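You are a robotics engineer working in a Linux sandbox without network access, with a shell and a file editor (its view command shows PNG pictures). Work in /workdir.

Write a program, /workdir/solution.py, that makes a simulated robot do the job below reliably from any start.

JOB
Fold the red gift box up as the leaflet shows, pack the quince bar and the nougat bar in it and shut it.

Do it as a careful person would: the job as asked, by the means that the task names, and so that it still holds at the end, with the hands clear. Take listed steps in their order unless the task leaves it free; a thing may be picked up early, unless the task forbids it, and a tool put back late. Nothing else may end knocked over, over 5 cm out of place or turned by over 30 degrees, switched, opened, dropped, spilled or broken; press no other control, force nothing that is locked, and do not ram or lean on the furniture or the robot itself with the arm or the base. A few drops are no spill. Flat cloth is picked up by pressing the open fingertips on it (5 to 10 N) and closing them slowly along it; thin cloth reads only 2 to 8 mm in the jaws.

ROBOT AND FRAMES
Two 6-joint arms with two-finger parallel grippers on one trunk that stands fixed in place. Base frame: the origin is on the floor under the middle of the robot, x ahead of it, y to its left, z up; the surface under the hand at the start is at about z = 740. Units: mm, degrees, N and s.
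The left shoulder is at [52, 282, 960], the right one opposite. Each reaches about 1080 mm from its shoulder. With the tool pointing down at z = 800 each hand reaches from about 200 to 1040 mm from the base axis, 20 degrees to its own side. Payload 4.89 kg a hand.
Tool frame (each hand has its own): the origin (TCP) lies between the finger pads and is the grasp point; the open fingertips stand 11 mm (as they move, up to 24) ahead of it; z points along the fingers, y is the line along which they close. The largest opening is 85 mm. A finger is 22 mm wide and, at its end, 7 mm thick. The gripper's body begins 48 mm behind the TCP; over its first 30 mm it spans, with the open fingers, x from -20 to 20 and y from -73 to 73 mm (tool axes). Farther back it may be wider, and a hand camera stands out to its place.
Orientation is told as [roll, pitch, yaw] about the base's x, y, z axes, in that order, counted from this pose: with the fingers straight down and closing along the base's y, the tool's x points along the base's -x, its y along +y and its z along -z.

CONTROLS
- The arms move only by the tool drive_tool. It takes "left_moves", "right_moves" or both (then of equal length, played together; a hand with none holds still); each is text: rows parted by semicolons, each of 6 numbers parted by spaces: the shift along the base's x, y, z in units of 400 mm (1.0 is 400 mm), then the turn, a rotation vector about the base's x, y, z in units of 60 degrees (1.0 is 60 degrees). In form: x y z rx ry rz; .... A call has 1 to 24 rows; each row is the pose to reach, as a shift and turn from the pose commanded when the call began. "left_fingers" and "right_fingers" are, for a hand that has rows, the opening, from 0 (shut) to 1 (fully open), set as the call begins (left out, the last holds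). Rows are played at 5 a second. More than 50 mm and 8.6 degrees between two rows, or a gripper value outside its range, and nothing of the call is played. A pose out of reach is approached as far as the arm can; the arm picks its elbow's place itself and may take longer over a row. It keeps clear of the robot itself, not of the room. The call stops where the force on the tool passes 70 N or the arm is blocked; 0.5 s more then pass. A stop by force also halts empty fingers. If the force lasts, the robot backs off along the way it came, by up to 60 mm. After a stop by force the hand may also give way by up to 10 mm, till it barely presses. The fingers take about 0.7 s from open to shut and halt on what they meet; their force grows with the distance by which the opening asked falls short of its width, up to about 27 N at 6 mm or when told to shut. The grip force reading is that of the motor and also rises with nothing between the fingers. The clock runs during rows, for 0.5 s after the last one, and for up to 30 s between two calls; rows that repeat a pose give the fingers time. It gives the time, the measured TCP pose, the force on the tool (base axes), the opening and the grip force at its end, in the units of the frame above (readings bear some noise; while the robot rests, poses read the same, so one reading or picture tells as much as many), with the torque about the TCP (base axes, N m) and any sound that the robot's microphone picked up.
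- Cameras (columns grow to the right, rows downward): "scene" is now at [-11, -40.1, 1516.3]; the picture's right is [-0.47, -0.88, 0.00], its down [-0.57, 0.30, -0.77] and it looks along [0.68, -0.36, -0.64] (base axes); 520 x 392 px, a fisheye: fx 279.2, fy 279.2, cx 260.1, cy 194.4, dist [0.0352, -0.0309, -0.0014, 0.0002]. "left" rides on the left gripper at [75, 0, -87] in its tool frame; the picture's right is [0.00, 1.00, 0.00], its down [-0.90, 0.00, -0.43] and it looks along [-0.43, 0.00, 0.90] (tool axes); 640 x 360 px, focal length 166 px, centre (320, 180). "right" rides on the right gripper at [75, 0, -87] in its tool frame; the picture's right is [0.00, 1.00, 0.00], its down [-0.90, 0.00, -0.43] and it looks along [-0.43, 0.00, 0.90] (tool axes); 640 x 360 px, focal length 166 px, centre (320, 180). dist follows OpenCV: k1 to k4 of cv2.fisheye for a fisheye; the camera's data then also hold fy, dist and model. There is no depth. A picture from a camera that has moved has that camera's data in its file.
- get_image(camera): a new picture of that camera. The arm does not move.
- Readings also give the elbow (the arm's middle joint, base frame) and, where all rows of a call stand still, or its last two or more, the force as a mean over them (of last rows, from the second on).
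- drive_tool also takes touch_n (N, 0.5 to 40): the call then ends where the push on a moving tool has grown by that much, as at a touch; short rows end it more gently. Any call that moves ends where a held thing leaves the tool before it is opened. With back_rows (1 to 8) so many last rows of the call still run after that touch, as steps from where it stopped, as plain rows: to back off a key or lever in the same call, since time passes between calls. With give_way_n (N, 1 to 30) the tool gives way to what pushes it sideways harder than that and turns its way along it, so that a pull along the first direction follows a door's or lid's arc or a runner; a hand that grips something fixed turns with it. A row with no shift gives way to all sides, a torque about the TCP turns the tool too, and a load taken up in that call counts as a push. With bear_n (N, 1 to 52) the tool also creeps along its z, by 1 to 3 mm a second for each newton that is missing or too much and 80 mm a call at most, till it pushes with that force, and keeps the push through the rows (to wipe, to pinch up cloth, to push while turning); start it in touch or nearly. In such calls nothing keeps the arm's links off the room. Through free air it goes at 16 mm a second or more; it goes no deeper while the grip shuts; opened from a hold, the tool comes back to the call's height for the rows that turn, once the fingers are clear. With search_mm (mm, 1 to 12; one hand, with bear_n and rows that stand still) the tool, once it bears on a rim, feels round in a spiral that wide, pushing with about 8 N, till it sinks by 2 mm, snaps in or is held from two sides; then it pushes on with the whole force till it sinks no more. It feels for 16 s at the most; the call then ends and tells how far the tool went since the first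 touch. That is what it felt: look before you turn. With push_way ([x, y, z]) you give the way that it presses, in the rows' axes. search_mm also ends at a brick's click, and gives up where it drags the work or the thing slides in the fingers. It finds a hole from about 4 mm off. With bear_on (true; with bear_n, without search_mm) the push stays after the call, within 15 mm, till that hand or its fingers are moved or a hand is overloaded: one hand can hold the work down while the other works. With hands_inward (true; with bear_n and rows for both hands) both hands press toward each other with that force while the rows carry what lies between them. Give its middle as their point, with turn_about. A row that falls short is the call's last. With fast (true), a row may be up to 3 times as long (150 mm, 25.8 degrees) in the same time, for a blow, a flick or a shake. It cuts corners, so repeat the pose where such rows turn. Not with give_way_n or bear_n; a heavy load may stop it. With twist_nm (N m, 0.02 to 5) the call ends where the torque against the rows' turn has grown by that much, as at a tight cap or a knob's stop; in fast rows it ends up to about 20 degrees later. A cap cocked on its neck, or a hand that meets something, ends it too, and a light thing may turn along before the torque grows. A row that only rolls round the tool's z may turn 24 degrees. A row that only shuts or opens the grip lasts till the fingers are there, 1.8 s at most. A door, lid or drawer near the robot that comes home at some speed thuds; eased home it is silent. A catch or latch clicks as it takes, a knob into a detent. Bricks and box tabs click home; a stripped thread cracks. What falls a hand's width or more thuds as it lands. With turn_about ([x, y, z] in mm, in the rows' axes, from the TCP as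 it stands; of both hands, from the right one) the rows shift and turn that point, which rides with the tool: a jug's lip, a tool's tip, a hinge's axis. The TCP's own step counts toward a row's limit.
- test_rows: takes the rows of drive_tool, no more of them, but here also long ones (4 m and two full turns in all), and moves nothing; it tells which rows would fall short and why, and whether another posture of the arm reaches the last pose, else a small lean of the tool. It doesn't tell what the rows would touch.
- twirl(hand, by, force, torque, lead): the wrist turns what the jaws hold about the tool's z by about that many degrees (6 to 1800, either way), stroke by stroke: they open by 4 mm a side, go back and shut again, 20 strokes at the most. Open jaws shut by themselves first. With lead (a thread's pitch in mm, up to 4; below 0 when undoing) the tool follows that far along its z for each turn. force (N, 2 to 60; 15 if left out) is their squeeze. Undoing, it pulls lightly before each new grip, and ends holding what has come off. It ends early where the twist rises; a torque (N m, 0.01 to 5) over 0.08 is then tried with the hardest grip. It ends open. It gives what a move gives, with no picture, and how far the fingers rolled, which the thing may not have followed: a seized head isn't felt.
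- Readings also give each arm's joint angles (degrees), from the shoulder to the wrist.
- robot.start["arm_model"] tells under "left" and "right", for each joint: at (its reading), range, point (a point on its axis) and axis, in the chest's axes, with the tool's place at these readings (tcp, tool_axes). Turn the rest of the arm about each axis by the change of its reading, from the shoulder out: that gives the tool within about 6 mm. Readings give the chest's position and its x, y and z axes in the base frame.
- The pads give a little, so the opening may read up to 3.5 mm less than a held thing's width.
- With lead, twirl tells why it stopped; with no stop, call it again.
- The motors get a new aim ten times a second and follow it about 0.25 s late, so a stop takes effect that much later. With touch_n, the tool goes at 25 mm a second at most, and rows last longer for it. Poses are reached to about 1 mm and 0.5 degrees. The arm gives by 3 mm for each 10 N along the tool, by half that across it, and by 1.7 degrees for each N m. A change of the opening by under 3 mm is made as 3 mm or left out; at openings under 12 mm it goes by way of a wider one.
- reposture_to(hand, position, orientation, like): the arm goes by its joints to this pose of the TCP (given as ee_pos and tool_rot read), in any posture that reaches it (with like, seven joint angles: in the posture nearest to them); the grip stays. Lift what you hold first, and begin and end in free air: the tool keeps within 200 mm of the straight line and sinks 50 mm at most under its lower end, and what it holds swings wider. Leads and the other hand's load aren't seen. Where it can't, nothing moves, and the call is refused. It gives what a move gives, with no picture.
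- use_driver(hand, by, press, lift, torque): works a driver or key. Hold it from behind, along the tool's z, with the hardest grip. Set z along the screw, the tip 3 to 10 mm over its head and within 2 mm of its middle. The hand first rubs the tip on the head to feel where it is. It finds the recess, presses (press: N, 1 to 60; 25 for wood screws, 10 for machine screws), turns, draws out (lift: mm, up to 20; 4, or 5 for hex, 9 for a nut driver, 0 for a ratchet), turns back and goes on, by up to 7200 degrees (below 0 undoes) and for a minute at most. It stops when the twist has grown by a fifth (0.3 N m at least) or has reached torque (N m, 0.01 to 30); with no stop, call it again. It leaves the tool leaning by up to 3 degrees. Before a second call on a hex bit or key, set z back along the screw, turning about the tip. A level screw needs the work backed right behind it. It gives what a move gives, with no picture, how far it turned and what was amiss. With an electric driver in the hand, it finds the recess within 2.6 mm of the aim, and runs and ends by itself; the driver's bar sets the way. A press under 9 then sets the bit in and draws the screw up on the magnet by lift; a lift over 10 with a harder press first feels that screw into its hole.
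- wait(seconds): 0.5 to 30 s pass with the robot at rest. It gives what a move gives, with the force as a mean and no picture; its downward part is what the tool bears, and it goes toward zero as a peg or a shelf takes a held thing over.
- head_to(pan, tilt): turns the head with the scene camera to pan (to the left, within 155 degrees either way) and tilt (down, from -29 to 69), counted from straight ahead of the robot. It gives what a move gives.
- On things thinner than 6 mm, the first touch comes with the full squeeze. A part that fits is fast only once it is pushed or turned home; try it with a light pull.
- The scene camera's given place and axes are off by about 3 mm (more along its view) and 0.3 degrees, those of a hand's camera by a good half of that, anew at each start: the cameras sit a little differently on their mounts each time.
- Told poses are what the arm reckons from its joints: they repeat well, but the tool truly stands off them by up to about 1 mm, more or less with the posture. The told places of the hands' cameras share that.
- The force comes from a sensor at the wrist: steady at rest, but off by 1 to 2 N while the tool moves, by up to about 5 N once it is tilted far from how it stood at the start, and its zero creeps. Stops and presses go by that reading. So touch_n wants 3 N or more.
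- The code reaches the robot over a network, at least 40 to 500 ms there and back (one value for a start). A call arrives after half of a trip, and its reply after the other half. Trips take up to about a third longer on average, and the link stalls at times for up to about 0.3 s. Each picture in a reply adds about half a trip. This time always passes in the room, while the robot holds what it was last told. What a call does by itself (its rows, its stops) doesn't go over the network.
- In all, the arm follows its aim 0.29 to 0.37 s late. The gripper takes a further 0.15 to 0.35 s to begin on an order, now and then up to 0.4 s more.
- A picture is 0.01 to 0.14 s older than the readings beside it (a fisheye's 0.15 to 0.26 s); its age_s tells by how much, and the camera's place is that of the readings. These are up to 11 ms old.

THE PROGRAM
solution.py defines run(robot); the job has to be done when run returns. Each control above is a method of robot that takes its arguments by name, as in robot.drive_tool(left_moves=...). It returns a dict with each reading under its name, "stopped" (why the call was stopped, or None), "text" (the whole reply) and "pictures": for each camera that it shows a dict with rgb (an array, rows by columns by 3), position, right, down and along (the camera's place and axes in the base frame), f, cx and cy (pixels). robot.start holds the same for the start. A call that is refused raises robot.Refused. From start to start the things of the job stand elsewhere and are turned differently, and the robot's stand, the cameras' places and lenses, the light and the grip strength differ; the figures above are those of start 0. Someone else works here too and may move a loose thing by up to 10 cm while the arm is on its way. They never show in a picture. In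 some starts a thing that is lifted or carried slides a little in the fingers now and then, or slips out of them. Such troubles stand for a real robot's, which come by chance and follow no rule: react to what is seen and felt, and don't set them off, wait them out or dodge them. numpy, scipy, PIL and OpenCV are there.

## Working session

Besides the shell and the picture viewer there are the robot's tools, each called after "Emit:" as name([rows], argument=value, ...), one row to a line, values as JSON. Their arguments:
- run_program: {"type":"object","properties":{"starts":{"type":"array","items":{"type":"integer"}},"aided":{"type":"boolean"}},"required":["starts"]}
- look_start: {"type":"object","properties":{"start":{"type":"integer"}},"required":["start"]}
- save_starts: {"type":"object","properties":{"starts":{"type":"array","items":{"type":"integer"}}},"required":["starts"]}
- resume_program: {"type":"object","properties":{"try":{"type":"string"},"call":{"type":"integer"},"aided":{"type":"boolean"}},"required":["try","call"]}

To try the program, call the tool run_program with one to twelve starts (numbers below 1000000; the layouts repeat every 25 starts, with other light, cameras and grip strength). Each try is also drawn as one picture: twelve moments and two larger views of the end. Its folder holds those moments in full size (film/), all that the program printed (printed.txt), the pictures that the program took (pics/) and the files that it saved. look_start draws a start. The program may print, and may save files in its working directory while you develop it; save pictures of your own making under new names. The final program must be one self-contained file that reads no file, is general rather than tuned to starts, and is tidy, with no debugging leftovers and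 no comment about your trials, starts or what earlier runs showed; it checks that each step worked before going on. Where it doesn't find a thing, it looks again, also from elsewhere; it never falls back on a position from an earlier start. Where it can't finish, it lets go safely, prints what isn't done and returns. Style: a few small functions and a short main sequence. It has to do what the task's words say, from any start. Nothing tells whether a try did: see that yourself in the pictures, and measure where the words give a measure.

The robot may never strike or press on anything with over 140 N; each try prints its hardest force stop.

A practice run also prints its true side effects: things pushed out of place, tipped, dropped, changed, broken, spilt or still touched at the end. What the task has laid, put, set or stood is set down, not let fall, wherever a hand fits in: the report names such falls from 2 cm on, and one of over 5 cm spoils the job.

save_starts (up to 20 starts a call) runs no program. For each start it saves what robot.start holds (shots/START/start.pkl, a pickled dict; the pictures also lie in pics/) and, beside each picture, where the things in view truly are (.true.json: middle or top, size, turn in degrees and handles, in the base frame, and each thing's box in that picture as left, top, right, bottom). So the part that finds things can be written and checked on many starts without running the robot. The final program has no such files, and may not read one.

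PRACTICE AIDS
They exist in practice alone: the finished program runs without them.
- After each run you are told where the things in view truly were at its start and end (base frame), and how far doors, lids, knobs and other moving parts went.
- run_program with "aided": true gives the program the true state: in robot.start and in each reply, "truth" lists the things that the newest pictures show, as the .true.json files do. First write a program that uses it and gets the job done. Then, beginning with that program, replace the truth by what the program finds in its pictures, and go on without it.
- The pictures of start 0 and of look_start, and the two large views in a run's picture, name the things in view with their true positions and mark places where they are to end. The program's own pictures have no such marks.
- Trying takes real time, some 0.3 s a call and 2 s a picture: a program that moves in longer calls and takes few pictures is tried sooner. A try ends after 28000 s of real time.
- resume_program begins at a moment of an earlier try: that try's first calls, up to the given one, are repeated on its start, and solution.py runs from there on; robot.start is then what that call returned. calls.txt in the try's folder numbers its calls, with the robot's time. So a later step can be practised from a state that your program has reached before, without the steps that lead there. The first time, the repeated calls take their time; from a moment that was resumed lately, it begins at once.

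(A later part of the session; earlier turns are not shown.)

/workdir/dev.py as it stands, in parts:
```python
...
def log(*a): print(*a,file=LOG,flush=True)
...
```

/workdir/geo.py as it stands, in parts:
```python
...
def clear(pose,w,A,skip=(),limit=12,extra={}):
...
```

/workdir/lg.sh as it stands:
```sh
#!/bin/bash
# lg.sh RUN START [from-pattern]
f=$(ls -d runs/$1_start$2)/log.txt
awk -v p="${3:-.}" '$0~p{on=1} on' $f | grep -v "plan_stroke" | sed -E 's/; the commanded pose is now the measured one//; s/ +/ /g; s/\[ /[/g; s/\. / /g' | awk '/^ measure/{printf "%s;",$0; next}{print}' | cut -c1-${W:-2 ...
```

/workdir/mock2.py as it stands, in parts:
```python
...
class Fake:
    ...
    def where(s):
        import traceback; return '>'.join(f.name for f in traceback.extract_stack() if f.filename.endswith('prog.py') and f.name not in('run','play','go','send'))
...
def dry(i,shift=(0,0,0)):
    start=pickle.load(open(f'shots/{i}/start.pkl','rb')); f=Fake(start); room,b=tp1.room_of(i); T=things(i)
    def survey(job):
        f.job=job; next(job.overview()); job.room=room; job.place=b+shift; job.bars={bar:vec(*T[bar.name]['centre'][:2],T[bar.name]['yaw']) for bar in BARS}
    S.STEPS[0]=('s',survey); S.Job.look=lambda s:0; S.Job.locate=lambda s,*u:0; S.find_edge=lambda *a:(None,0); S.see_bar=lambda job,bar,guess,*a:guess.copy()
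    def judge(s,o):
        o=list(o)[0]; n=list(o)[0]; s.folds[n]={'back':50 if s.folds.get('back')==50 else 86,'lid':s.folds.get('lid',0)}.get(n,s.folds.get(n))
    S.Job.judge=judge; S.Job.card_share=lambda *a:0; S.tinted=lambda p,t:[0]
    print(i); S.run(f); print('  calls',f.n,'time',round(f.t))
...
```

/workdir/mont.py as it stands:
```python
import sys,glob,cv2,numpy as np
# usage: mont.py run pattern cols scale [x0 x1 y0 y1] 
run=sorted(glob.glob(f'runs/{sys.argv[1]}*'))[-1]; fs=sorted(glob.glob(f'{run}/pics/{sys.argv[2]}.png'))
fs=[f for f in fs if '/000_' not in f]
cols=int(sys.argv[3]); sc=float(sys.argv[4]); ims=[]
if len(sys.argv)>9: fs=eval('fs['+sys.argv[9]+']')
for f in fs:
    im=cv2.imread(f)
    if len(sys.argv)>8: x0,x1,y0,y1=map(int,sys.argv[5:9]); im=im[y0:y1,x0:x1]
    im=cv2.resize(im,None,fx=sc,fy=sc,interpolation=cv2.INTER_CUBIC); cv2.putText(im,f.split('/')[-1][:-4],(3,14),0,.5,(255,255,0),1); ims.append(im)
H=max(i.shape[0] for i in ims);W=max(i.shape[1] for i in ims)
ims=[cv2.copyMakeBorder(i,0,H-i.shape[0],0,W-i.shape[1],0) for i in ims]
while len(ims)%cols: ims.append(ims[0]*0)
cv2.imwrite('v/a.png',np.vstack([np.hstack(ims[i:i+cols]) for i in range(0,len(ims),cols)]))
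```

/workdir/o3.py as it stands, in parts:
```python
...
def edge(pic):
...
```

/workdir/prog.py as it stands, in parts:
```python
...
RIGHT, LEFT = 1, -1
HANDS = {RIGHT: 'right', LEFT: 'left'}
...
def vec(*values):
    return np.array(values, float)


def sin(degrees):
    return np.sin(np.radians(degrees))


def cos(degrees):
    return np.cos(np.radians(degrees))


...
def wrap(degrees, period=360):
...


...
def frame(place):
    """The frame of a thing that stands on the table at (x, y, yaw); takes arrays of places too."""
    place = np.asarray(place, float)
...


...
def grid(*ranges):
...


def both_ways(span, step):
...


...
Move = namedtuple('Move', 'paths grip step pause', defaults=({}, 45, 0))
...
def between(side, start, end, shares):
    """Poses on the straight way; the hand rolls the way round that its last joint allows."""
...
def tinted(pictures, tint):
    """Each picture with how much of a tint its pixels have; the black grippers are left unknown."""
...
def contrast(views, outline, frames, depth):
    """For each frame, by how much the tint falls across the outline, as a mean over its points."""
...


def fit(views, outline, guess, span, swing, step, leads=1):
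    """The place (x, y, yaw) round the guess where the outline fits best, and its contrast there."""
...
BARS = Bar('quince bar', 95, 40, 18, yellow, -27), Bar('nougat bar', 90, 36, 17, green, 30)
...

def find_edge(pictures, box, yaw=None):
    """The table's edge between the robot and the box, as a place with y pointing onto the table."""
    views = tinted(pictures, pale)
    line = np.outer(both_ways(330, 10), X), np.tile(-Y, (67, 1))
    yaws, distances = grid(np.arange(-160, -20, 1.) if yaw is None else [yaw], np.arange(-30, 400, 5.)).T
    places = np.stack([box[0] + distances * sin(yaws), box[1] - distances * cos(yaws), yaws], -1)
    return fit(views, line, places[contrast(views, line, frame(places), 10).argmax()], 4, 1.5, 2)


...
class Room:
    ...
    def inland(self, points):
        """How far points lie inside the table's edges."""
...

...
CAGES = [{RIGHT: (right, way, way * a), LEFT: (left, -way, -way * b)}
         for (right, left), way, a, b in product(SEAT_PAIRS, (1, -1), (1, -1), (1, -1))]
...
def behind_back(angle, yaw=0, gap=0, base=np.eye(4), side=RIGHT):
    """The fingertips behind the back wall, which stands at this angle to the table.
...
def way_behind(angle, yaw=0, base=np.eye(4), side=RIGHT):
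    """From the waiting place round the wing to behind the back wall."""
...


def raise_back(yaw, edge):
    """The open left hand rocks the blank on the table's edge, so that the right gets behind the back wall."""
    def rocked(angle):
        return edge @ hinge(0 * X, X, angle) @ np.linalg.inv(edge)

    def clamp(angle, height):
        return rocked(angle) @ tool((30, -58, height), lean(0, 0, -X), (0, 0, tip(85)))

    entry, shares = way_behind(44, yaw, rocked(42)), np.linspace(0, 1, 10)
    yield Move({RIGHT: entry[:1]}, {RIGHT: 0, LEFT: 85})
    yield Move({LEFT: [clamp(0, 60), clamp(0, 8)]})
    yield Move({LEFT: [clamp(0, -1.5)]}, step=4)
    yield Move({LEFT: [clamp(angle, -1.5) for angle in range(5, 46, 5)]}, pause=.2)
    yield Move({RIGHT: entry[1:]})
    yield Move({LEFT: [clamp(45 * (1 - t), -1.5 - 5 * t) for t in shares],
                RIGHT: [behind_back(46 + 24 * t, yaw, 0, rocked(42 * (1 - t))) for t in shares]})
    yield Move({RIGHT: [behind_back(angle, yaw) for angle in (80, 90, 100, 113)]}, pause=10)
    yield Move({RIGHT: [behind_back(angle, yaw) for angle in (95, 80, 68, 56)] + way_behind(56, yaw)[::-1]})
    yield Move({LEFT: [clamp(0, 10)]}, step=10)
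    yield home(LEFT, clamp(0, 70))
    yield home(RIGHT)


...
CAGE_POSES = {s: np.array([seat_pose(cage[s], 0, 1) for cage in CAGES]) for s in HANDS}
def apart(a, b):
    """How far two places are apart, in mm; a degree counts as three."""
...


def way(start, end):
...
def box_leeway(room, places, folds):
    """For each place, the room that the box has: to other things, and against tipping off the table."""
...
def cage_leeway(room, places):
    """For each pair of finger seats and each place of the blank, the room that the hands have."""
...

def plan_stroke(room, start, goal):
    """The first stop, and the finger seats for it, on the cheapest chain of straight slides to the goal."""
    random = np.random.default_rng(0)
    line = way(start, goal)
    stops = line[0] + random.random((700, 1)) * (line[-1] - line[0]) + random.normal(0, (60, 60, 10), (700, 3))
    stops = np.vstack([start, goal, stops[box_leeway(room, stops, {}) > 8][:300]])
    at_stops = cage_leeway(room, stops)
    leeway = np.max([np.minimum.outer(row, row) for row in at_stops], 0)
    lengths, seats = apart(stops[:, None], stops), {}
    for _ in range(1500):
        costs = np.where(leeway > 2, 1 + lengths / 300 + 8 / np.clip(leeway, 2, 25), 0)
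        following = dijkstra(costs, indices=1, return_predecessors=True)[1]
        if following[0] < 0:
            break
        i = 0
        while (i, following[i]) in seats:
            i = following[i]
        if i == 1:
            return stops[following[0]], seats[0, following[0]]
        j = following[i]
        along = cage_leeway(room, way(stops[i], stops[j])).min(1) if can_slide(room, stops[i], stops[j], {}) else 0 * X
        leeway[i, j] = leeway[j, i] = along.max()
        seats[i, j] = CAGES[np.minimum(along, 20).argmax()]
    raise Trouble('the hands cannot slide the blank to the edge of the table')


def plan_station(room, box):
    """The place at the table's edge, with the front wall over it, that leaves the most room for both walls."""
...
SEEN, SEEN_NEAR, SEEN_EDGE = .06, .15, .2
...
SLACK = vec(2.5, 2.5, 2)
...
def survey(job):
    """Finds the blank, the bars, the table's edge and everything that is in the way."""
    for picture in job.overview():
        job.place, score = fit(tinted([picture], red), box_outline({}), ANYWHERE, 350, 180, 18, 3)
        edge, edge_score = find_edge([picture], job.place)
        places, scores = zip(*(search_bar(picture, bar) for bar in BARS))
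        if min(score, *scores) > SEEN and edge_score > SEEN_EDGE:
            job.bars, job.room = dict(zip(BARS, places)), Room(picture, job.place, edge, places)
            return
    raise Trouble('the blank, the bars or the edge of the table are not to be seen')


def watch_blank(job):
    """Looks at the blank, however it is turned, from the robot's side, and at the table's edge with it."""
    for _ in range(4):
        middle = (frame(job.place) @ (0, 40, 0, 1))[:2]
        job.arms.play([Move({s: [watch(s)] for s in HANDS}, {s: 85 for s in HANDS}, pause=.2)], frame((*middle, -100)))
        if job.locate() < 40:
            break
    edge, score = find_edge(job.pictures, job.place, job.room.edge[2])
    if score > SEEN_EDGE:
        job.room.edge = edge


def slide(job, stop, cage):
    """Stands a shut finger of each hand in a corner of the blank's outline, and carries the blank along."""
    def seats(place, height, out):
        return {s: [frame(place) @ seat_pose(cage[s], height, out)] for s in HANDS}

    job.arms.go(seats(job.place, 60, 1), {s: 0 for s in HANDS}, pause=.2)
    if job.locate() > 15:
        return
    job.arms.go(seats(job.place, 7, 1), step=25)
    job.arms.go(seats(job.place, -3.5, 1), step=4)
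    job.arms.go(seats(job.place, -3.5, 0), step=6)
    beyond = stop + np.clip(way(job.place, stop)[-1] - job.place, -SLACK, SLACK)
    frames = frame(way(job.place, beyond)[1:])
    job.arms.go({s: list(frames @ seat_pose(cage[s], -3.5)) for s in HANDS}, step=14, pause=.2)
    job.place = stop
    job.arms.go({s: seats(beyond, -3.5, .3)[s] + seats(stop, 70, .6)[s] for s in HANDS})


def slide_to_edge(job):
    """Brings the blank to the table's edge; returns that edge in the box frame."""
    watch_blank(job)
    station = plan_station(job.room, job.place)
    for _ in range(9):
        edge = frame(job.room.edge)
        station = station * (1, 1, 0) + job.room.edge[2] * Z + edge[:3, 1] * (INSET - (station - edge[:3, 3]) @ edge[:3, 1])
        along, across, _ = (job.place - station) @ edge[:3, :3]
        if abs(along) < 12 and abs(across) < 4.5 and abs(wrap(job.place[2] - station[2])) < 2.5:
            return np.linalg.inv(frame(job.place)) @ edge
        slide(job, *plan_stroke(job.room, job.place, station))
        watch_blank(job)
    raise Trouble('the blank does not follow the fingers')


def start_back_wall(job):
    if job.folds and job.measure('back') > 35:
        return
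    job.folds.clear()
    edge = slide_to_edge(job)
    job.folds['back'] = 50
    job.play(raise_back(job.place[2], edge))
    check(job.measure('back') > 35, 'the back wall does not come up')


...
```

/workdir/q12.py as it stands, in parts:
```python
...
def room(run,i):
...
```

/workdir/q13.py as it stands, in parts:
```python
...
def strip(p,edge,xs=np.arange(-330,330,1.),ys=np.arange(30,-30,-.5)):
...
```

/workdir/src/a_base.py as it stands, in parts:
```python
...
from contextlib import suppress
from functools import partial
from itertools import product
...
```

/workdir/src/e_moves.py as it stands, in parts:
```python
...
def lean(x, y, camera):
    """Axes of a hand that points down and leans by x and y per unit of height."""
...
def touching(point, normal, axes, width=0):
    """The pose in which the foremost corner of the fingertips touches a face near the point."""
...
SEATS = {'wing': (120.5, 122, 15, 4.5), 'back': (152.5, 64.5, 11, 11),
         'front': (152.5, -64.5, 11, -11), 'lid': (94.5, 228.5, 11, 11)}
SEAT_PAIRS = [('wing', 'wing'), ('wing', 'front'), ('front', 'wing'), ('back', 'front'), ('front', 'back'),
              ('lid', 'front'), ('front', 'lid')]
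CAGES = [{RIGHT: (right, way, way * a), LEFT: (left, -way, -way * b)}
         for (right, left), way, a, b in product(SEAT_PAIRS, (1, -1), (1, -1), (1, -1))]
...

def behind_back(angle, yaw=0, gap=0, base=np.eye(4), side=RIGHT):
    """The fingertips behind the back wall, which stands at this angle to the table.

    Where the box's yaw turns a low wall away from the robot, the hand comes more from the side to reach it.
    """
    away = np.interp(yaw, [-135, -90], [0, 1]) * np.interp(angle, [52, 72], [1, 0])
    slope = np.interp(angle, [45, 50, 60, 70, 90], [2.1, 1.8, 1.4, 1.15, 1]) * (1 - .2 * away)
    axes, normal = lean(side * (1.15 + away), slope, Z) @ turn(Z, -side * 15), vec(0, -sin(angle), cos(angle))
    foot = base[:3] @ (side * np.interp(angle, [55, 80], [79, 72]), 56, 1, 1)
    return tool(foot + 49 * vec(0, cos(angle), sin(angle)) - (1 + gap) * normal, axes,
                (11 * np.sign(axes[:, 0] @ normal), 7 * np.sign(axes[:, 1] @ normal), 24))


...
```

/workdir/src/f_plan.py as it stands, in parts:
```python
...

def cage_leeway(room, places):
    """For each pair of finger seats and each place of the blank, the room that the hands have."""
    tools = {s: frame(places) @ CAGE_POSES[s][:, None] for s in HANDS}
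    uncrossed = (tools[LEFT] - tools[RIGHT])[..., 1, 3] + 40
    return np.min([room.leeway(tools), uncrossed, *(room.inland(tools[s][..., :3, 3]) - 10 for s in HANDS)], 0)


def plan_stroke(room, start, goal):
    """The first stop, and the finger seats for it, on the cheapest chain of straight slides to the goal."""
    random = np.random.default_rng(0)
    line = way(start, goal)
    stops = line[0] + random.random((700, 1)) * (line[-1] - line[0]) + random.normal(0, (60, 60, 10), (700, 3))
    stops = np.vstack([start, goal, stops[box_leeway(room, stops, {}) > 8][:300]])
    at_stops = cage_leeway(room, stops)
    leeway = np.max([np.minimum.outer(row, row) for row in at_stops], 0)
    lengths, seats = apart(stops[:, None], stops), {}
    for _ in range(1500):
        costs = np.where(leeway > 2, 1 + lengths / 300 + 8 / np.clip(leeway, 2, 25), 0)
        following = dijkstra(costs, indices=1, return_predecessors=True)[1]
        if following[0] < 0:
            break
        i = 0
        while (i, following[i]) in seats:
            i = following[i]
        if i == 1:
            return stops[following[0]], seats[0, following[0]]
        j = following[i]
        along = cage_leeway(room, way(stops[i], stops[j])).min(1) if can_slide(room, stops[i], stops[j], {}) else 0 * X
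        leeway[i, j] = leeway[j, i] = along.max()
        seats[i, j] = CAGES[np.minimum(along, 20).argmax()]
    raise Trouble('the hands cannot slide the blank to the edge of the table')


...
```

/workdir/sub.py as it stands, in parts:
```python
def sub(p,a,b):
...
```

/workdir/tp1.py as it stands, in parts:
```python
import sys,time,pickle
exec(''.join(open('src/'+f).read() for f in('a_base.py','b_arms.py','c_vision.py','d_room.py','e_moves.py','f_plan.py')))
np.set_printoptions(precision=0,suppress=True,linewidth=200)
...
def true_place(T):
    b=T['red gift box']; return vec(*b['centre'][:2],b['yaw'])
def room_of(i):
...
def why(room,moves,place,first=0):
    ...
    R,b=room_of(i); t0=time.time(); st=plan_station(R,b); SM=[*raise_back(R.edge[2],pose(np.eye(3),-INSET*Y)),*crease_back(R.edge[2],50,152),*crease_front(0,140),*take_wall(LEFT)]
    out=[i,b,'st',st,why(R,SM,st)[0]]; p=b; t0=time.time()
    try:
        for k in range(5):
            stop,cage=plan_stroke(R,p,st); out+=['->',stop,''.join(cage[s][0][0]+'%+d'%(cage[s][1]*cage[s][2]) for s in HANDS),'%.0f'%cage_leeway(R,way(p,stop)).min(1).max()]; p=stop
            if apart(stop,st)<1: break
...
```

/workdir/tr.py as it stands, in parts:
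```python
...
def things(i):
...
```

```bash
cd /workdir && cat runs/044_start55/log.txt | sed -E 's/array//g; s/ +/ /g; s/red gift box/base/' | cut -c1-230; python3 mont.py 044 '*t' 4 1.0 160 480 120 330 '-12:'
```

```text
 . t219 L [ 2. -1. -1.] 85.2 R [ 0. -0. 0.] 85.2 rbe=10
 t218 at [653. 144. -92.] moved 2 q0.30 err [-0.2 -2.3 0. ] rbe=10
[596.6 149.4 -90.5]
 plan_stroke [656. 132. -91.] wing wing
{1: ('wing', 1, 1), -1: ('wing', -1, -1)}
 . t224 L [-0. 1. -0.] 0.0 R [-0. 1. 0.] 0.0 
 F [655. 144. -92.3] {1: ([-0.7, -0.1, -0.3]), -1: ([ 0.8, -0.5, 0.2])}
 t224 at [654. 145. -92.] moved 2 q0.20 err [-1. -0.8 0.3] 
 . t229 L [-0. 0. 0.] 0.0 R [-0. 1. -0.] 0.0 
 F [655. 144. -92.3] {1: ([ 0.1, -0.5, -0.4]), -1: ([ 0.2, -0. , 1. ])}
 . t231 L [-1. 0. 6.] 0.0 R [-1. -1. 6.] 0.0 
 F [655. 144. -92.3] {1: ([-0. , -0.4, 3.3]), -1: ([ 0.5, -0.1, 3.2])}
 . t233 L [0. 4. 5.] 0.0 R [ 0. -3. 5.] 0.0 
 F [654. 146. -92.5] {1: ([ 0.4, -0.9, 3.3]), -1: ([1.3, 1.9, 3.3])}
 . t236 L [0. 4. 6.] 0.0 R [-2. 4. 5.] 0.0 
 F [655. 146. -93.1] {1: ([-0.9, 1.9, 3.3]), -1: ([0.5, 1.2, 3.3])}
 . t238 L [-0. 0. 0.] 0.0 R [-1. 0. -1.] 0.0 
 F [655. 146. -93.1] {1: ([-0.3, -0.2, -0.3]), -1: ([ 0.5, -0. , 0.6])}
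```

View /workdir/v/a.png

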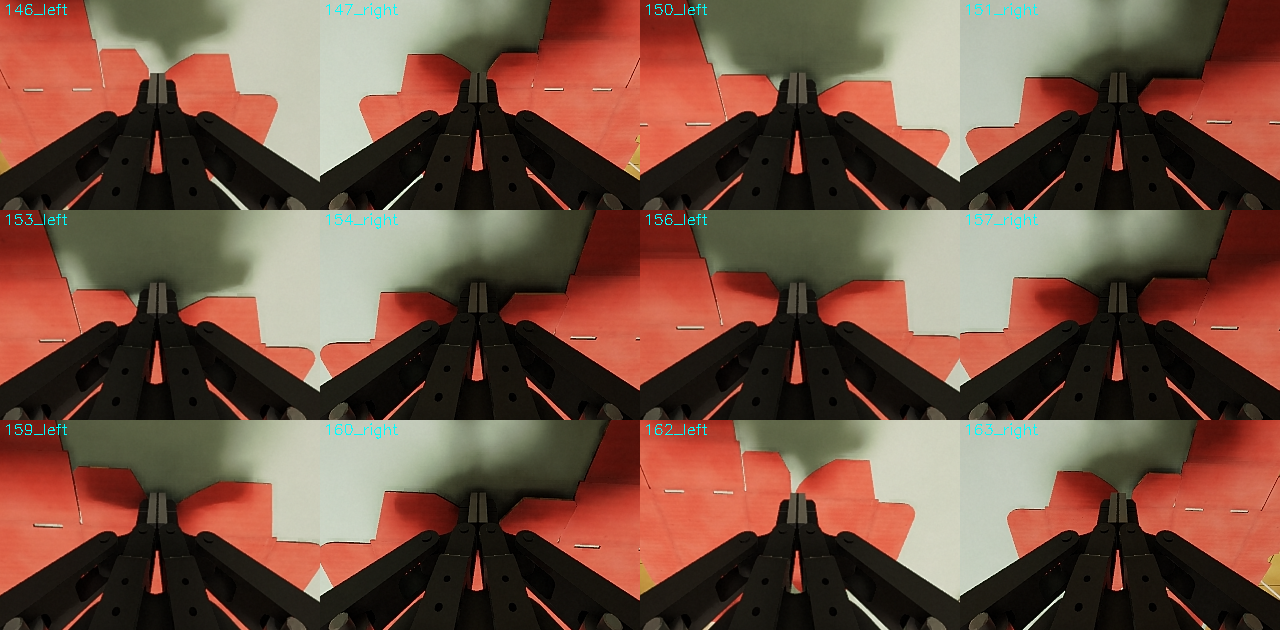

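```bash
cd /workdir && cat > q14.py <<'EOF'
from prog import *
import glob,re
np.set_printoptions(precision=0,suppress=True,linewidth=200)
num=lambda s:vec(*map(float,s.split()))
rows=[]
for f in sorted(glob.glob('runs/0[34][0-9]_start*/log.txt')):
    if f[5:8] in('042','043','044') or f[5:8]<'036': continue
    L=open(f).read().split('\n'); last=None
    for i,l in enumerate(L):
        m=re.search(r' at \[(.*?)\] moved .* err \[(.*?)\]',l)
        if 'plan_stroke' in l:
            stop=num(re.search(r'\[(.*?)\]',l)[1]); cage=l.split(']')[1].strip(); seen=[]
            for k in L[i+1:i+5]:
                if 'plan_stroke' in k or '#' in k: break
                m=re.search(r' at \[(.*?)\] moved .* err \[(.*?)\]',k)
                if m: seen.append(num(m[1]))
            if len(seen)>=2:
                R=frame(stop)[:3,:3]; d=(stop-seen[0])@R; r=(stop-seen[1])@R; d[2]=wrap(d[2]); r[2]=wrap(r[2]); rows.append((cage,d,r,f[5:16]))
for c,d,r,f in sorted(rows,key=lambda x:(x[0],x[1][0])):
    if f!='041_start55' and f!='041_start54' or abs(d[1])>15: print(c,d,'short',r,f[-2:])
EOF
python3 q14.py
```

```text
front lid [-63. -21. -16.] short [-3. -1.  0.] 59
front wing [-126.  -44.  -61.] short [ 4. -5.  1.] 58
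front wing [-50. -77. -57.] short [ 9. -9. -2.] 51
front wing [24. 16. -6.] short [ 1. -0.  0.] 51
front wing [ 55. -87. -39.] short [ 4. -9. -2.] 55
wing front [ 50. -84.  -7.] short [ 1. -3.  0.] 68
wing front [ 66. -47.  24.] short [-0. -2. -1.] 54
wing wing [-47. -62.  25.] short [ 1. -4.  1.] 53
wing wing [-43. -39.   9.] short [-2. -5. -1.] 68
wing wing [-28. -40.  39.] short [-4. -3. -1.] 64
wing wing [ -3. -65.  46.] short [ 6. -6.  2.] 69
wing wing [-2. -5. -1.] short [-1.  0.  0.] 68
wing wing [ 1. -7.  1.] short [ 1. -0. -1.] 53
wing wing [ 5. -4.  2.] short [ 5. -1.  0.] 69
wing wing [ 6. -7.  0.] short [ 6. -2.  0.] 51
wing wing [  6. -25.   0.] short [ 7. -1.  1.] 54
wing wing [  7. -47. -49.] short [ 6. -4. -1.] 51
wing wing [  7. -38. -18.] short [ 1. -4.  0.] 58
wing wing [ 8. -7.  2.] short [ 4. -1.  0.] 61
wing wing [ 18. -48. -10.] short [ 1. -5.  1.] 55
wing wing [ 19. -23.   0.] short [11. -3.  0.] 54
wing wing [ 26.  28. -10.] short [-5. -6.  1.] 54
wing wing [ 31. -35.  14.] short [ 7. -3.  0.] 54
wing wing [ 32.  29. -10.] short [17.  4.  6.] 55
wing wing [ 40. -52.  31.] short [ 9. -2.  2.] 69
wing wing [ 42. -78.  -7.] short [ 8. -6.  2.] 61
wing wing [ 45. -13.  50.] short [1. 2. 1.] 64
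wing wing [150. -93.  76.] short [22.  4.  5.] 64
```

```bash
cd /workdir && cat sub.py; ./lg.sh 041 59 | head -30; grep -h "moved" runs/0[34]*/log.txt | awk '{for(i=1;i<=NF;i++) if($i=="moved" && $(i+1)>55) print}' | cut -c1-110 | head -20
```

```text
def sub(p,a,b):
    p='src/'+p; s=open(p).read(); assert s.count(a)==1,(p,a,s.count(a)); open(p,'w').write(s.replace(a,b))
def between(p,a,b,new):
    p='src/'+p; s=open(p).read(); i=s.index(a); j=s.index(b,i) if b else len(s); open(p,'w').write(s[:i]+new+s[j:])
#0 find the things call 0
#1 raise the back wall call 3
 t20 at [821 145 -12.] moved 7 q0.37 err [0.6 -0.1 -0.2] 
 plan_station [689.4 250.4 -135.2]
 t32 at [819 145 -13.] moved 2 q0.22 err [-0.5 -0.4 -0.6] 
 t51 at [757 157 -29.] moved 4 q0.37 err [-0 -1.1 -0.4] 
TROUBLE Trouble('the hands cannot slide the blank to the edge of the table') call 19
#1 raise the back wall call 21
 t60 at [758 157 -29.] moved 0 q0.37 err [0.2 -1 -0.4] 
 plan_station [691.7 253.1 -135.2]
TROUBLE Trouble('the hands cannot slide the blank to the edge of the table') call 24
#1 raise the back wall call 26
 t68 at [758 157 -29.] moved 0 q0.37 err [0.2 -1 -0.4] 
 plan_station [692.3 253.5 -135.2]
TROUBLE Trouble('the hands cannot slide the blank to the edge of the table') call 29
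#1 raise the back wall call 31
 t77 at [758 157 -29.] moved 0 q0.37 err [0.2 -1 -0.4] 
 plan_station [690.3 251.5 -135.2]
TROUBLE Trouble('the hands cannot slide the blank to the edge of the table') call 34
#1 raise the back wall call 36
 t86 at [757 157 -29.] moved 0 q0.37 err [-0 -1.1 -0.4] 
 plan_station [690.8 252.2 -135.2]
TROUBLE Trouble('the hands cannot slide the blank to the edge of the table') call 39
  t284 at [645.  -3. -84.] moved 158 q0.21 err [4.3 1.9 0. ] bw=76 fw=88 lbe=-3 liw=48 low=-11 lwt=12 rbe=87 r
  t521 at [673. -15. -91.] moved 83 q0.20 err [-1.4  5.1 -0.7] bw=4 fw=86 lbe=88 lfe=87 liw=36 low=-7 lwt=25 r
  t538 at [660.  71. -91.] moved 88 q0.12 err [-89.7   6.    1. ] bw=5 fw=85 lbe=88 lfe=87 liw=36 low=-7 rbe=8
  t561 at [745. -34. -90.] moved 148 q0.09 err [  4.7 112.5   3.8] bw=5 fw=85 lbe=88 lfe=87 liw=36 low=-7 lwt=
  t1142 at [ 733.   86. -108.] moved 102 q0.36 err [-0.2 -1.  -0.8] fw=91 liw=90 lwt=90 rbe=88 rfe=88
  t489 at [696. 197. -93.] moved 107 q0.39 err [ 0.2 -0.5  0.4] bw=89 fw=90 liw=91 low=90 lwt=89 riw=90 row=90
```

```bash
cd /workdir && python3 - <<'EOF'
from sub import *
between('f_plan.py','def plan_stroke','    at_stops','''def scatter_stops(room, start, goal):
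    """Places for the blank round the straight way to the goal."""
    random, line = np.random.default_rng(), way(start, goal)
    stops = line[0] + random.random((1000, 1)) * (line[-1] - line[0]) + random.normal(0, (60, 60, 10), (1000, 3))
    return stops[box_leeway(room, stops, {}) > 8][:400]


def plan_stroke(room, start, goal, stops):
    """The first stop, and the finger seats for it, on the cheapest chain of straight slides to the goal."""
    stops = np.vstack([start, goal, stops])
''')
sub('g_steps.py','''    station = plan_station(job.room, job.place)
''','''    station = plan_station(job.room, job.place)
    stops = scatter_stops(job.room, job.place, station)
''')
sub('g_steps.py','job.place, station))\n        watch','job.place, station, stops))\n        watch')
sub('g_steps.py','''    beyond = stop + np.clip(way(job.place, stop)[-1] - job.place, -SLACK, SLACK)
''','''    stroke = way(job.place, stop)[-1] - job.place
    beyond = stop + (.7 * stroke if apart(job.place, stop) < 30 else np.clip(stroke, -SLACK, SLACK))
''')
sub('g_steps.py','''    job.folds.clear()
''','')
sub('g_steps.py','''    edge, score = find_edge(job.pictures, job.place, job.room.edge[2])
    if score > SEEN_EDGE:
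        job.room.edge = edge
''','''    sightings = [refind_edge(picture, job.place, job.room.edge) for picture in job.pictures]
    job.room.edge = np.mean([edge for edge, score in sightings if score > SEEN_EDGE / 2] or [job.room.edge], 0)
''')
sub('g_steps.py','find_edge([picture], job.place)','find_edge(picture, job.place)')
between('c_vision.py','def find_edge',None,'''EDGE = np.outer(both_ways(330, 10), X), np.tile(-Y, (67, 1))


def find_edge(picture, box):
    """The table's edge between the robot and the box, as a place with y pointing onto the table."""
    yaws, distances = grid(np.arange(-160, -20, 1.), np.arange(-30, 400, 5.)).T
    places = np.stack([box[0] + distances * sin(yaws), box[1] - distances * cos(yaws), yaws], -1)
    return refind_edge(picture, box, places[contrast(tinted([picture], pale), EDGE, frame(places), 10).argmax()])


def refind_edge(picture, box, edge):
    """The same close to a known edge."""
    along = frame(edge)[:3, 0]
    return fit(tinted([picture], pale), EDGE, edge + along * ((box - edge) @ along), 12, 1.5, 3)
''')
between('e_moves.py','    entry, shares = way_behind(44','    yield Move({RIGHT: [behind_back(angle, yaw) for angle in (80','''    entry, shares = way_behind(39, yaw, rocked(37)), np.linspace(0, 1, 10)
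    yield Move({RIGHT: entry[:1]}, {RIGHT: 0, LEFT: 85})
    yield Move({LEFT: [clamp(0, 60), clamp(0, 8)]})
    yield Move({LEFT: [clamp(0, -1.5)]}, step=4)
    yield Move({LEFT: [clamp(45 * t, -1.5 - 3 * t) for t in shares[1:]]}, pause=.2)
    yield Move({RIGHT: entry[1:]})
    yield Move({LEFT: [clamp(45 * (1 - t), -4.5 - 2 * t) for t in shares],
                RIGHT: [behind_back(45 + 25 * t, yaw, 0, rocked(41 * (1 - t))) for t in shares]})
''')
EOF
sed -i 's/find_edge(\[P\[.scene.\]\],b)/find_edge(P["scene"],b)/; s/stop,cage=plan_stroke(R,p,st)/stop,cage=plan_stroke(R,p,st,stops)/; s/; p=b; t0=time.time()/; p=b; t0=time.time(); stops=scatter_stops(R,b,st)/' tp1.py
sed -i 's/S.find_edge=lambda \*a:(None,0)/S.refind_edge=lambda *a:(None,0)/; s/S.Job.look=lambda s:0;/S.Job.look=lambda s:0; S.Job.pictures=[];/; s/f.job=job;/f.job=job; job.pictures=[];/' mock2.py
./build.sh; cat > q15.py <<'EOF'
from prog import *
import tp1,sys,time
np.set_printoptions(precision=0,suppress=True,linewidth=200)
rng=np.random.default_rng(int(sys.argv[1]))
for i in range(int(sys.argv[1]),25,2):
    R,b=tp1.room_of(i); st=plan_station(R,b); out=[]; t0=time.time()
    for trial in range(6):
        while True:
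            a=rng.random()*360; p=b+(trial>0)*vec(cos(a),sin(a),0)*rng.uniform(50,100)
            if box_leeway(R,p[None],{})[0]>0 or trial==0: break
        p0=p.copy(); n=0; done=False
        for attempt in range(5):
            stops=scatter_stops(R,p,st)
            try:
                for k in range(9):
                    stop,cage=plan_stroke(R,p,st,stops); n+=1; p=stop+rng.normal(0,(4,4,1))
                    if apart(stop,st)<1: done=True; break
            except Trouble: pass
            if done: break
        out.append(('%d'%n+'r'*attempt) if done else 'FAIL%s>%s'%(p0,p))
    print(i,b,*out,'%.0fs'%(time.time()-t0),flush=True)
EOF
(python3 q15.py 0 > m1.out & python3 q15.py 1 > m2.out; wait); sort -n m1.out m2.out
```

```text
1268 prog.py
0 [ 759.   97. -157.] 2 1 FAIL[ 844.  115. -157.]>[ 844.  115. -157.] 2 2 1 5s
1 [731. 124. -25.] 3 2 FAIL[724. 211. -25.]>[724. 211. -25.] FAIL[717. 197. -25.]>[717. 197. -25.] FAIL[828. 112. -25.]>[828. 112. -25.] 2 9s
2 [ 707.   56. -102.] 1 1 1 1 1 2 3s
3 [ 691.   93. -160.] 1 2 2 2 1 1 4s
4 [ 801.  239. -172.] 2 FAIL[ 817.  170. -172.]>[ 817.  170. -172.] FAIL[ 852.  216. -172.]>[ 852.  216. -172.] FAIL[ 851.  229. -172.]>[ 851.  229. -172.] FAIL[ 856.  224. -172.]>[ 856.  224. -172.] FAIL[ 894.  223. -172.]>[ 894.  223. -172.] 11s
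5 [775. 216. -46.] 2 FAIL[797. 305. -46.]>[797. 305. -46.] FAIL[859. 251. -46.]>[859. 251. -46.] FAIL[810. 275. -46.]>[810. 275. -46.] 2 2 9s
6 [681. -30. -64.] 1 2 1 2 2 2 4s
7 [ 769.  100. -149.] 2 2 2 1 2 2 5s
8 [692.  79. -53.] 2 2 3 2 2 2 6s
9 [820. 145. -12.] 3 4 3 FAIL[749.  89. -12.]>[749.  89. -12.] 4 3r 10s
10 [ 775.  -39. -139.] 2 2 2 2 2 2 5s
11 [ 703.  223. -128.] 1 1 1 2 1 1 3s
12 [ 773.   22. -134.] 2 2 2 2 2 1 5s
13 [ 764.   14. -177.] 2 2 2 FAIL[ 805.   51. -177.]>[ 805.   51. -177.] 2 FAIL[ 790.   58. -177.]>[ 790.   58. -177.] 7s
14 [780. 149.  63.] 4 3 3 3 3 3 13s
15 [ 726.  197. -105.] 1 1 1 2 1 2 3s
16 [664. 102. -21.] 2 2 2 2 FAIL[614. 167. -21.]>[614. 167. -21.] 3 7s
17 [ 747.  171. -156.] 2 1 1 1 1 1 3s
18 [ 803.  122. -137.] 2 2 2 2 2 2 5s
19 [722. 109. 150.] 2 2 2 2 2 2 5s
20 [ 724.  121. -117.] 1 1 1 1 1 1 3s
21 [ 698.   91. -123.] 1 1 1 1 1 1 3s
22 [ 790.   65. -139.] 2 2 2 2 2 2 5s
23 [ 743.  113. -158.] 2 2 1 2 2 2 5s
24 [778.  44. -23.] 2 FAIL[825.  94. -23.]>[825.  94. -23.] 3 FAIL[793. 121. -23.]>[793. 121. -23.] 2 3 8s
```

```bash
cd /workdir && cat > q16.py <<'EOF'
from prog import *
import glob,re
from tr import things
np.set_printoptions(precision=0,suppress=True,linewidth=200)
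num=lambda s:vec(*map(float,s.split()))
for f in sorted(glob.glob('runs/0*_start*/log.txt')):
    t=open(f).read()
    if '#0 find' not in t and 'survey' not in t[:200]: continue
    n=int(f.split('start')[1].split('/')[0]); T=things(n%25); b=vec(*T['red gift box']['centre'][:2])
    m=re.findall(r' at \[(.*?)\] moved (\d+)',t); out=[f[5:-8],[int(np.linalg.norm(num(a)[:2]-b)) for a,_ in m[:2]]]
    for bar in BARS:
        s=re.findall(r'see_bar %s \[(.*?)\]'%bar.name,t)
        out.append([int(np.linalg.norm(num(a)[:2]-T[bar.name]['centre'][:2])) for a in s[:2]])
    print(*out)
EOF
python3 q16.py; head -c 1500 runs/004*/printed.txt; ls -d runs/004*; cat runs/004*/calls.txt | head
```

```text
031_start0 [1, 0] [0, 0] [2, 1]
031_start26 [2, 1] [2, 415] [2, 385]
031_start28 [1, 2] [] []
031_start29 [0, 2] [] []
031_start30 [0, 1] [1, 412] [1, 293]
031_start31 [2, 1] [2, 470] [2, 393]
031_start32 [2, 2] [1, 2] [2, 1]
031_start33 [2, 3] [1, 0] [2, 270]
041_start51 [1, 2] [0, 438] [0, 405]
041_start53 [1, 1] [1, 410] [1, 364]
041_start54 [0, 2] [] []
041_start55 [2, 0] [2, 417] [3, 298]
041_start58 [3, 3] [2, 356] [1, 290]
041_start59 [1, 1] [] []
041_start61 [0, 0] [] []
041_start64 [0, 2] [1, 357] [0, 419]
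041_start68 [1, 3] [2, 414] [1, 289]
041_start69 [2, 2] [2, 1] [2, 432]
[{'name': 'red gift box', 'centre': [691.0, 93.0, 741.0], 'size': [181.0, 112.0, 2.0], 'yaw': -160.0, 'tilt': 0, 'foot_top_z': [740.0, 742.0]}, {'name': 'quince bar', 'centre': [472.0, -175.0, 757.0], 'size': [95.0, 40.0, 18.0], 'yaw': 49.0, 'tilt': 0, 'foot_top_z': [748.0, 766.0]}, {'name': 'red gift box inside', 'top': [693.0, 90.0, 742.0], 'size': [142.0, 86.0], 'yaw': -160.0}, {'name': 'nougat bar', 'centre': [412.0, -116.0, 756.0], 'size': [90.0, 36.0, 17.0], 'yaw': 42.0, 'tilt': 0, 'foot_top_z': [748.0, 765.0]}, {'name': 'red gift box right front ear', 'centre': [556.0, 133.0, 741.0], 'handles': [[539.0, 123.0, 741.0]], 'moves': 'turns', 'axis': [-0.35, 0.94, 0.0], 'pivot': [578.0, 144.0, 741.0], 'now': -0.0, 'shut_open': [90.0, 0.0]}, {'name': 'red gift box front wall', 'centre': [662.0, 174.0, 741.0], 'moves': 'turns', 'axis': [0.94, 0.35, 0.0], 'pivot': [672.0, 146.0, 741.0], 'now': 0.0, 'shut_open': [90.0, 0.0]}, {'name': 'red gift box right lid wing', 'centre': [653.0, -105.0, 741.0], 'handles': [[637.0, -123.0, 741.0]], 'moves': 'turns', 'axis': [-0.35, 0.94, 0.0], 'pivot': [673.0, -95.0, 741.0], 'now': 0.0, 'shut_open': [90.0, 0.0]}, {'name': 'red gift box tuck flap', 'centre': [780.0, -143.0, 741.0], 'handles': [[786.0, -161.0, 741.0]], 'moves': 'turns', 'axis': [-0.94, -0.35, 0.0], 'pivot': [770.0, -118.0, 741.0], 'now': -0.0, 'shut_open': [90.0, 0.0]}, {'name': 'red gift box right outer wall', 'centre': [578.0, 51.0, 741.0], 'moves': 'turns', 'axis': [-0.35, 0runs/004_start3
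1 3.0 s drive_tool
2 3.1 s get_image
3 5.1 s drive_tool
4 5.4 s get_image
5 6.5 s drive_tool
6 6.7 s get_image
7 8.2 s drive_tool
8 8.4 s get_image
9 9.5 s drive_tool
10 9.6 s get_image
```

```bash
cd /workdir && grep -l "moved 10[27]" runs/*/log.txt; grep -B6 "moved 10[27] " runs/0[34]*/log.txt | cut -c1-170 | tail -16; cat > q17.py <<'EOF'
from prog import *
import tp1
np.set_printoptions(precision=0,suppress=True,linewidth=200)
for i,p in (0,(844,115,-157)),(1,(724,211,-25)),(1,(828,112,-25)),(4,(817,170,-172)),(4,(852,216,-172)),(5,(797,305,-46)),(5,(859,251,-46)),(9,(749,89,-12)),(13,(805,51,-177)),(16,(614,167,-21)),(24,(825,94,-23)):
    R,b=tp1.room_of(i); p=vec(*p); L=cage_leeway(R,p[None])[:,0]; k=np.argsort(-L)[:2]
    ins=[[round(float(R.inland((frame(p)@CAGE_POSES[s][j])[None,:3,3])[0])) for s in HANDS] for j in k]
    print(i,p,box_leeway(R,p[None],{}),[(int(L[j]),''.join('%s%+d%+d '%v for v in CAGES[j].values()),tp1.why(R,[Move({s:[CAGE_POSES[s][j]] for s in HANDS})],p,1)[0][:2]) for j in k],ins)
EOF
python3 q17.py
```

```text
runs/031_start31/log.txt
runs/041_start64/log.txt
runs/031_start31/log.txt-#7 lock the right side wall call 554
runs/031_start31/log.txt-  t1121 at [733.  86. -74.] moved 1 q0.40 err [-0.4 -0.5  0.2] fw=90 liw=90 low=90 lwt=90 rbe=89 rfe=88
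runs/031_start31/log.txt-   plan_bench [ 733.4   86.3 -123.8] 39
runs/031_start31/log.txt-   >> 1133.3 stopped in row 8 (left hand): the force on the tool passed its limit at 70 N (the readings are from after the stop); the commanded p
runs/031_start31/log.txt-TROUBLE Trouble('stopped in row 8 (left hand): the force on the tool passed its limit at 70 N (the readings are from after the stop); the command
runs/031_start31/log.txt-#7 lock the right side wall call 565
runs/031_start31/log.txt:  t1142 at [ 733.   86. -108.] moved 102 q0.36 err [-0.2 -1.  -0.8] fw=91 liw=90 lwt=90 rbe=88 rfe=88
--
runs/041_start64/log.txt-  t459 at [ 680.  166. -126.] moved 2 q0.36 err [ 0.1  0.9 -0.5] bw=89 fw=90 liw=91 low=90 lwt=89 rfe=90 riw=90 row=90 rwt=90
runs/041_start64/log.txt-   see_bar quince bar [ 589.8 -152.8  -32.2] [([588.0, -153.0, 757.0], 147.0, 0)] w 85.2
runs/041_start64/log.txt-   see_bar quince bar [696.6 188.5 -36.2] [([695.0, 188.0, 824.0], 143.0, 0)] w 40.0
runs/041_start64/log.txt-   >> 483.3 the right forearm leant on something, up to 26 N
runs/041_start64/log.txt-   see_bar quince bar [698.2 187.2 -37.6] [([695.0, 188.0, 751.0], 144.0, 0)] w 46.4
runs/041_start64/log.txt-#10 pack the nougat bar call 240
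runs/041_start64/log.txt:  t489 at [696. 197. -93.] moved 107 q0.39 err [ 0.2 -0.5  0.4] bw=89 fw=90 liw=91 low=90 lwt=89 riw=90 row=90 rwt=90 tf=6
0 [ 844.  115. -157.] [7.] [(0, 'wing+1-1 front-1+1 ', (-1, 'lreach0')), (0, 'wing+1-1 front-1-1 ', (-1, 'lreach0'))] [[289, 204], [289, 204]]
1 [724. 211. -25.] [47.] [(-26, 'front-1-1 wing+1+1 ', (3, 'llid1')), (-26, 'front-1-1 wing+1-1 ', (3, 'llid1'))] [[-16, 195], [-16, 195]]
1 [828. 112. -25.] [7.] [(-48, 'front+1-1 wing-1+1 ', (-48, 'rreach0')), (-48, 'front+1-1 wing-1-1 ', (-48, 'rreach0'))] [[328, 84], [328, 84]]
4 [ 817.  170. -172.] [3.] [(0, 'wing+1-1 front-1+1 ', (-1, 'lreach0')), (0, 'wing+1-1 front-1-1 ', (-1, 'lreach0'))] [[228, 250], [228, 250]]
4 [ 852.  216. -172.] [36.] [(-29, 'wing+1-1 front-1+1 ', (-29, 'lreach0')), (-29, 'wing+1-1 front-1-1 ', (-29, 'lreach0'))] [[221, 243], [221, 243]]
5 [797. 305. -46.] [128.] [(-50, 'front+1-1 wing-1+1 ', (-50, 'rreach0')), (-50, 'front+1-1 wing-1-1 ', (-50, 'rreach0'))] [[252, 190], [252, 190]]
5 [859. 251. -46.] [56.] [(-73, 'front+1-1 wing-1+1 ', (-74, 'rreach0')), (-73, 'front+1-1 wing-1-1 ', (-74, 'rreach0'))] [[314, 252], [314, 252]]
9 [749.  89. -12.] [2.] [(-4, 'front+1-1 wing-1+1 ', (-4, 'rreach0')), (-4, 'front+1-1 wing-1-1 ', (-4, 'rreach0'))] [[383, 25], [383, 25]]
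13 [ 805.   51. -177.] [29.] [(-22, 'lid-1+1 front+1+1 ', (-22, 'rgap2')), (-22, 'lid-1+1 front+1-1 ', (-22, 'rgap2'))] [[287, 66], [287, 66]]
16 [614. 167. -21.] [4.] [(-58, 'back+1+1 front-1-1 ', (-27, 'rreach0')), (-58, 'back+1+1 front-1+1 ', (-27, 'rreach0'))] [[190, -48], [190, -48]]
24 [825.  94. -23.] [79.] [(-44, 'front+1-1 wing-1+1 ', (-44, 'rreach0')), (-44, 'front+1-1 wing-1-1 ', (-44, 'rreach0'))] [[356, 44], [356, 44]]
```

```bash
cd /workdir && python3 - <<'EOF'
from sub import *
between('e_moves.py','CAGES = [','def behind_back','''SEAT_LEANS = (0, 0), (.45, 0), (-.45, 0), (0, .45), (0, -.45)
CAGES = [{RIGHT: (right, way, way * a, slope), LEFT: (left, -way, -way * b, slope)}
         for slope, (right, left), way, a, b in product(SEAT_LEANS, SEAT_PAIRS, (1, -1), (1, -1), (1, -1))]


def seat_pose(seat, height, out=0):
    """A shut finger that stands in, or a little out of, an inner corner of the blank's outline."""
    name, end, camera, slope = seat
    x, y, out_x, out_y = SEATS[name]
    return touching(vec(end * (x + out * out_x), y + out * out_y, height), Z, lean(*slope, camera * X))


''')
between('f_plan.py','def cage_leeway','def scatter','''def cage_leeway(room, places):
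    """For each pair of finger seats and each place of the blank, the room that the hands have.

    Leaning fingers reach further but hold the blank less well, so they are made to count for little.
    """
    tools = {s: frame(places) @ CAGE_POSES[s][:, None] for s in HANDS}
    uncrossed = (tools[LEFT] - tools[RIGHT])[..., 1, 3] + 40
    leeway = np.min([room.leeway(tools), uncrossed, *(room.inland(tools[s][..., :3, 3]) - 10 for s in HANDS)], 0)
    return np.where(tools[LEFT][..., 2, 2] > -.99, np.minimum(leeway, 3), leeway)


''')
sub('f_plan.py','''    leeway = np.max([np.minimum.outer(row, row) for row in at_stops], 0)
''','''    leeway = reduce(np.maximum, (np.minimum.outer(row, row) for row in at_stops))
''')
sub('a_base.py','import partial','import partial, reduce')
EOF
./build.sh; sed -i 's/n+=1; p=stop/n+=1+.1*any(cage[1][3]); p=stop/; s/'"'%d'%n"'/'"'%g'%n"'/' q15.py; (python3 q15.py 0 > m1.out & python3 q15.py 1 > m2.out; wait); sort -n m1.out m2.out
```

```text
1273 prog.py
0 [ 759.   97. -157.] 2 1 2.1 2 2 1 19s
1 [731. 124. -25.] 2 2 3 FAIL[721. 181. -25.]>[721. 181. -25.] 2.1 2.1 30s
2 [ 707.   56. -102.] 1 1 1 2 1 1 14s
3 [ 691.   93. -160.] 1 1 2 1 1 2 15s
4 [ 801.  239. -172.] 2 1.1 1.1 2 2.1 1.1 17s
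5 [775. 216. -46.] 2 3.1 2.1 2.1 2 2.1 24s
6 [681. -30. -64.] 1 1 2 2 2 2 18s
7 [ 769.  100. -149.] 2 2 2 1 1 2 19s
8 [692.  79. -53.] 3 5.1 2 2 2 2 33s
9 [820. 145. -12.] 4 2.1 3.1 3 3 2.1 35s
10 [ 775.  -39. -139.] 2 2 2 2 2 2 23s
11 [ 703.  223. -128.] 1 1 1 3 1 1 15s
12 [ 773.   22. -134.] 2 2 2 2 1 2 20s
13 [ 764.   14. -177.] 2 1 2 2 2.1 2 21s
14 [780. 149.  63.] 3 3 3 3 3 3 40s
15 [ 726.  197. -105.] 1 2 1 1 1 2 15s
16 [664. 102. -21.] 2 3.1 2 3 FAIL[605. 102. -21.]>[605. 102. -21.] FAIL[642. 177. -21.]>[642. 177. -21.] 38s
17 [ 747.  171. -156.] 2 1 1 1 1 1 13s
18 [ 803.  122. -137.] 2 2 2 1 2 2 22s
19 [722. 109. 150.] 2 2 2 2 2 2 23s
20 [ 724.  121. -117.] 1 1 1 2 1 1 14s
21 [ 698.   91. -123.] 1 1 1 1 1 1 12s
22 [ 790.   65. -139.] 2 2 2 2 2 2 23s
23 [ 743.  113. -158.] 2 2 1 1 2 1 18s
24 [778.  44. -23.] 2 2 3 2.1 2.1 FAIL[691.  92. -23.]>[691.  92. -23.] 32s
```

```bash
cd /workdir && ./lg.sh 041 58 '#7' | head -24 | cut -c1-260; sed -n 205,222p runs/041_start58/calls.txt | tr '\n' ';'; ./lg.sh 041 64 '#9' | head -24 | cut -c1-200
```

```text
#7 lock the right side wall call 186
 t391 at [719 208 -76.] moved 2 q0.40 err [-1.2 2.2 -0.2] fw=90 lbe=90 lfe=90 liw=91 low=90 lwt=89 rbe=88 rfe=89
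 plan_bench [743.8 232.7 -126.2] -20
 t407 at [745 233 -126.] moved 2 q0.39 err [-1.9 0.9 0.3] fw=90 liw=91 low=90 lwt=89 rbe=88 rfe=89
 measure ('back', 88); t416 held q0.31 err [-1.3 0.1 0.3] bw=87 fw=90 liw=91 low=90 lwt=89 rbe=88 rfe=89
 >> 436.6 stopped in row 1 (left hand): the force on the tool passed its limit at 70 N (the readings are from after the stop)
TROUBLE Trouble('stopped in row 1 (left hand): the force on the tool passed its limit at 70 N (the readings are from after the stop)') call 218
#7 lock the right side wall call 220
 t443 at [745 228 -125.] moved 5 q0.45 err [-2.4 3 1 ] bw=88 fw=90 liw=91 low=90 lwt=89 rfe=90 riw=99 row=90 rwt=80
 plan_bench [744.9 203.2 -135 ] 7
 t460 at [747 203 -134.] moved 4 q0.42 err [-2.9 2.1 1.3] bw=88 fw=90 liw=91 low=90 lwt=89 riw=98 row=90 rwt=81
 measure ('back', 88); t468 held q0.29 err [-0.8 0 0.3] 
 measure (('outer', 1), 90) (('inner', 1), 180); t468 held q0.29 err [-0.8 0 0.3] 
 >> 486.7 heard: click, click
#8 place the box for packing call 250
 plan_bench [721.6 177.6 -103.7] 27
 t499 at [725 178 -103.] moved 3 q0.40 err [-2.8 3 0.6] bw=89 fw=90 liw=91 low=90 lwt=89 riw=90 row=90 rwt=91
#9 pack the quince bar call 261
 t511 at [727 178 -103.] moved 3 q0.40 err [-2.6 2.3 1.2] 
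 see_bar quince bar [537.6 -89.3 37.5] [([536.0, -91.0, 757.0], 37.0, 0)] w 85.0
 see_bar quince bar [733.9 205 -13.4] [([732.0, 204.0, 825.0], -13.0, 0)] w 40.2
 see_bar quince bar [735.5 205.4 -12.5] [([732.0, 205.0, 751.0], -13.0, 0)] w 46.0
#10 pack the nougat bar call 280
 t541 at [727 179 -103.] moved 2 q0.40 err [-2.8 2.8 0.7] 
205 416.5 s get_image;206 416.6 s get_image;207 416.9 s get_image;208 419.4 s drive_tool;209 420.6 s drive_tool;210 424.1 s drive_tool;211 425.3 s drive_tool;212 427.4 s drive_tool;213 428.9 s drive_tool;214 430.1 s drive_tool;215 431.2 s drive_tool;216 433.7 s drive_tool;217 435.4 s drive_tool;218 436.6 s drive_tool;219 438.6 s drive_tool;220 441.1 s drive_tool;221 443.6 s drive_tool;222 443.7 s get_image;#9 pack the quince bar call 221
 t459 at [680 166 -126.] moved 2 q0.36 err [0.1 0.9 -0.5] bw=89 fw=90 liw=91 low=90 lwt=89 rfe=90 riw=90 row=90 rwt=90
 see_bar quince bar [589.8 -152.8 -32.2] [([588.0, -153.0, 757.0], 147.0, 0)] w 85.2
 see_bar quince bar [696.6 188.5 -36.2] [([695.0, 188.0, 824.0], 143.0, 0)] w 40.0
 >> 483.3 the right forearm leant on something, up to 26 N
 see_bar quince bar [698.2 187.2 -37.6] [([695.0, 188.0, 751.0], 144.0, 0)] w 46.4
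#10 pack the nougat bar call 240
 t489 at [696 197 -93.] moved 107 q0.39 err [0.2 -0.5 0.4] bw=89 fw=90 liw=91 low=90 lwt=89 riw=90 row=90 rwt=90 tf=6
 t493 at [698 197 -94.] moved 4 q0.39 err [0.3 0.9 -0.9] 
 see_bar nougat bar [540.5 -220.8 -39.1] [([539.0, -221.0, 756.0], 140.0, 0)] w 85.2
 see_bar nougat bar [697.1 168 -2.4] [([696.0, 166.0, 824.0], 176.0, 0)] w 35.2
 see_bar nougat bar [716.8 167 -7.1] [([697.0, 167.0, 768.0], 176.0, 0)] w 42.4
#11 fold the tuck flap call 263
 t526 at [698 196 -94.] moved 1 q0.39 err [0.8 1 -0.6] 
 plan_bench [697.9 196.2 -93.6] 31
 measure share 0.0;#12 fold the left wing call 278
 plan_bench [697.9 196.2 -93.6] 80
 measure share 0.0;#13 fold the right wing call 284
 t577 at [705 195 -90.] moved 12 q0.37 err [1 1.1 -0.2] bw=90 fw=90 liw=91 llw=92 low=90 lwt=89 riw=90 row=90 rwt=90 tf=59
 plan_bench [705.1 195 -100.2] 46
 t593 at [708 196 -102.] moved 6 q0.37 err [1 0.9 -1.1] bw=90 fw=90 liw=91 llw=87 low=90 lwt=89 riw=90 row=90 rwt=90 tf=59
 measure share 0.0;#14 place the box for shutting call 307
 plan_bench [682.7 170.9 -72.1] 36
 t622 at [685 172 -73.] moved 4 q0.36 err [0.7 1 -0.2] bw=89 fw=90 liw=91 llw=87 low=90 lwt=89 riw=90 rlw=92 row=90 rwt=90 tf=58
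```

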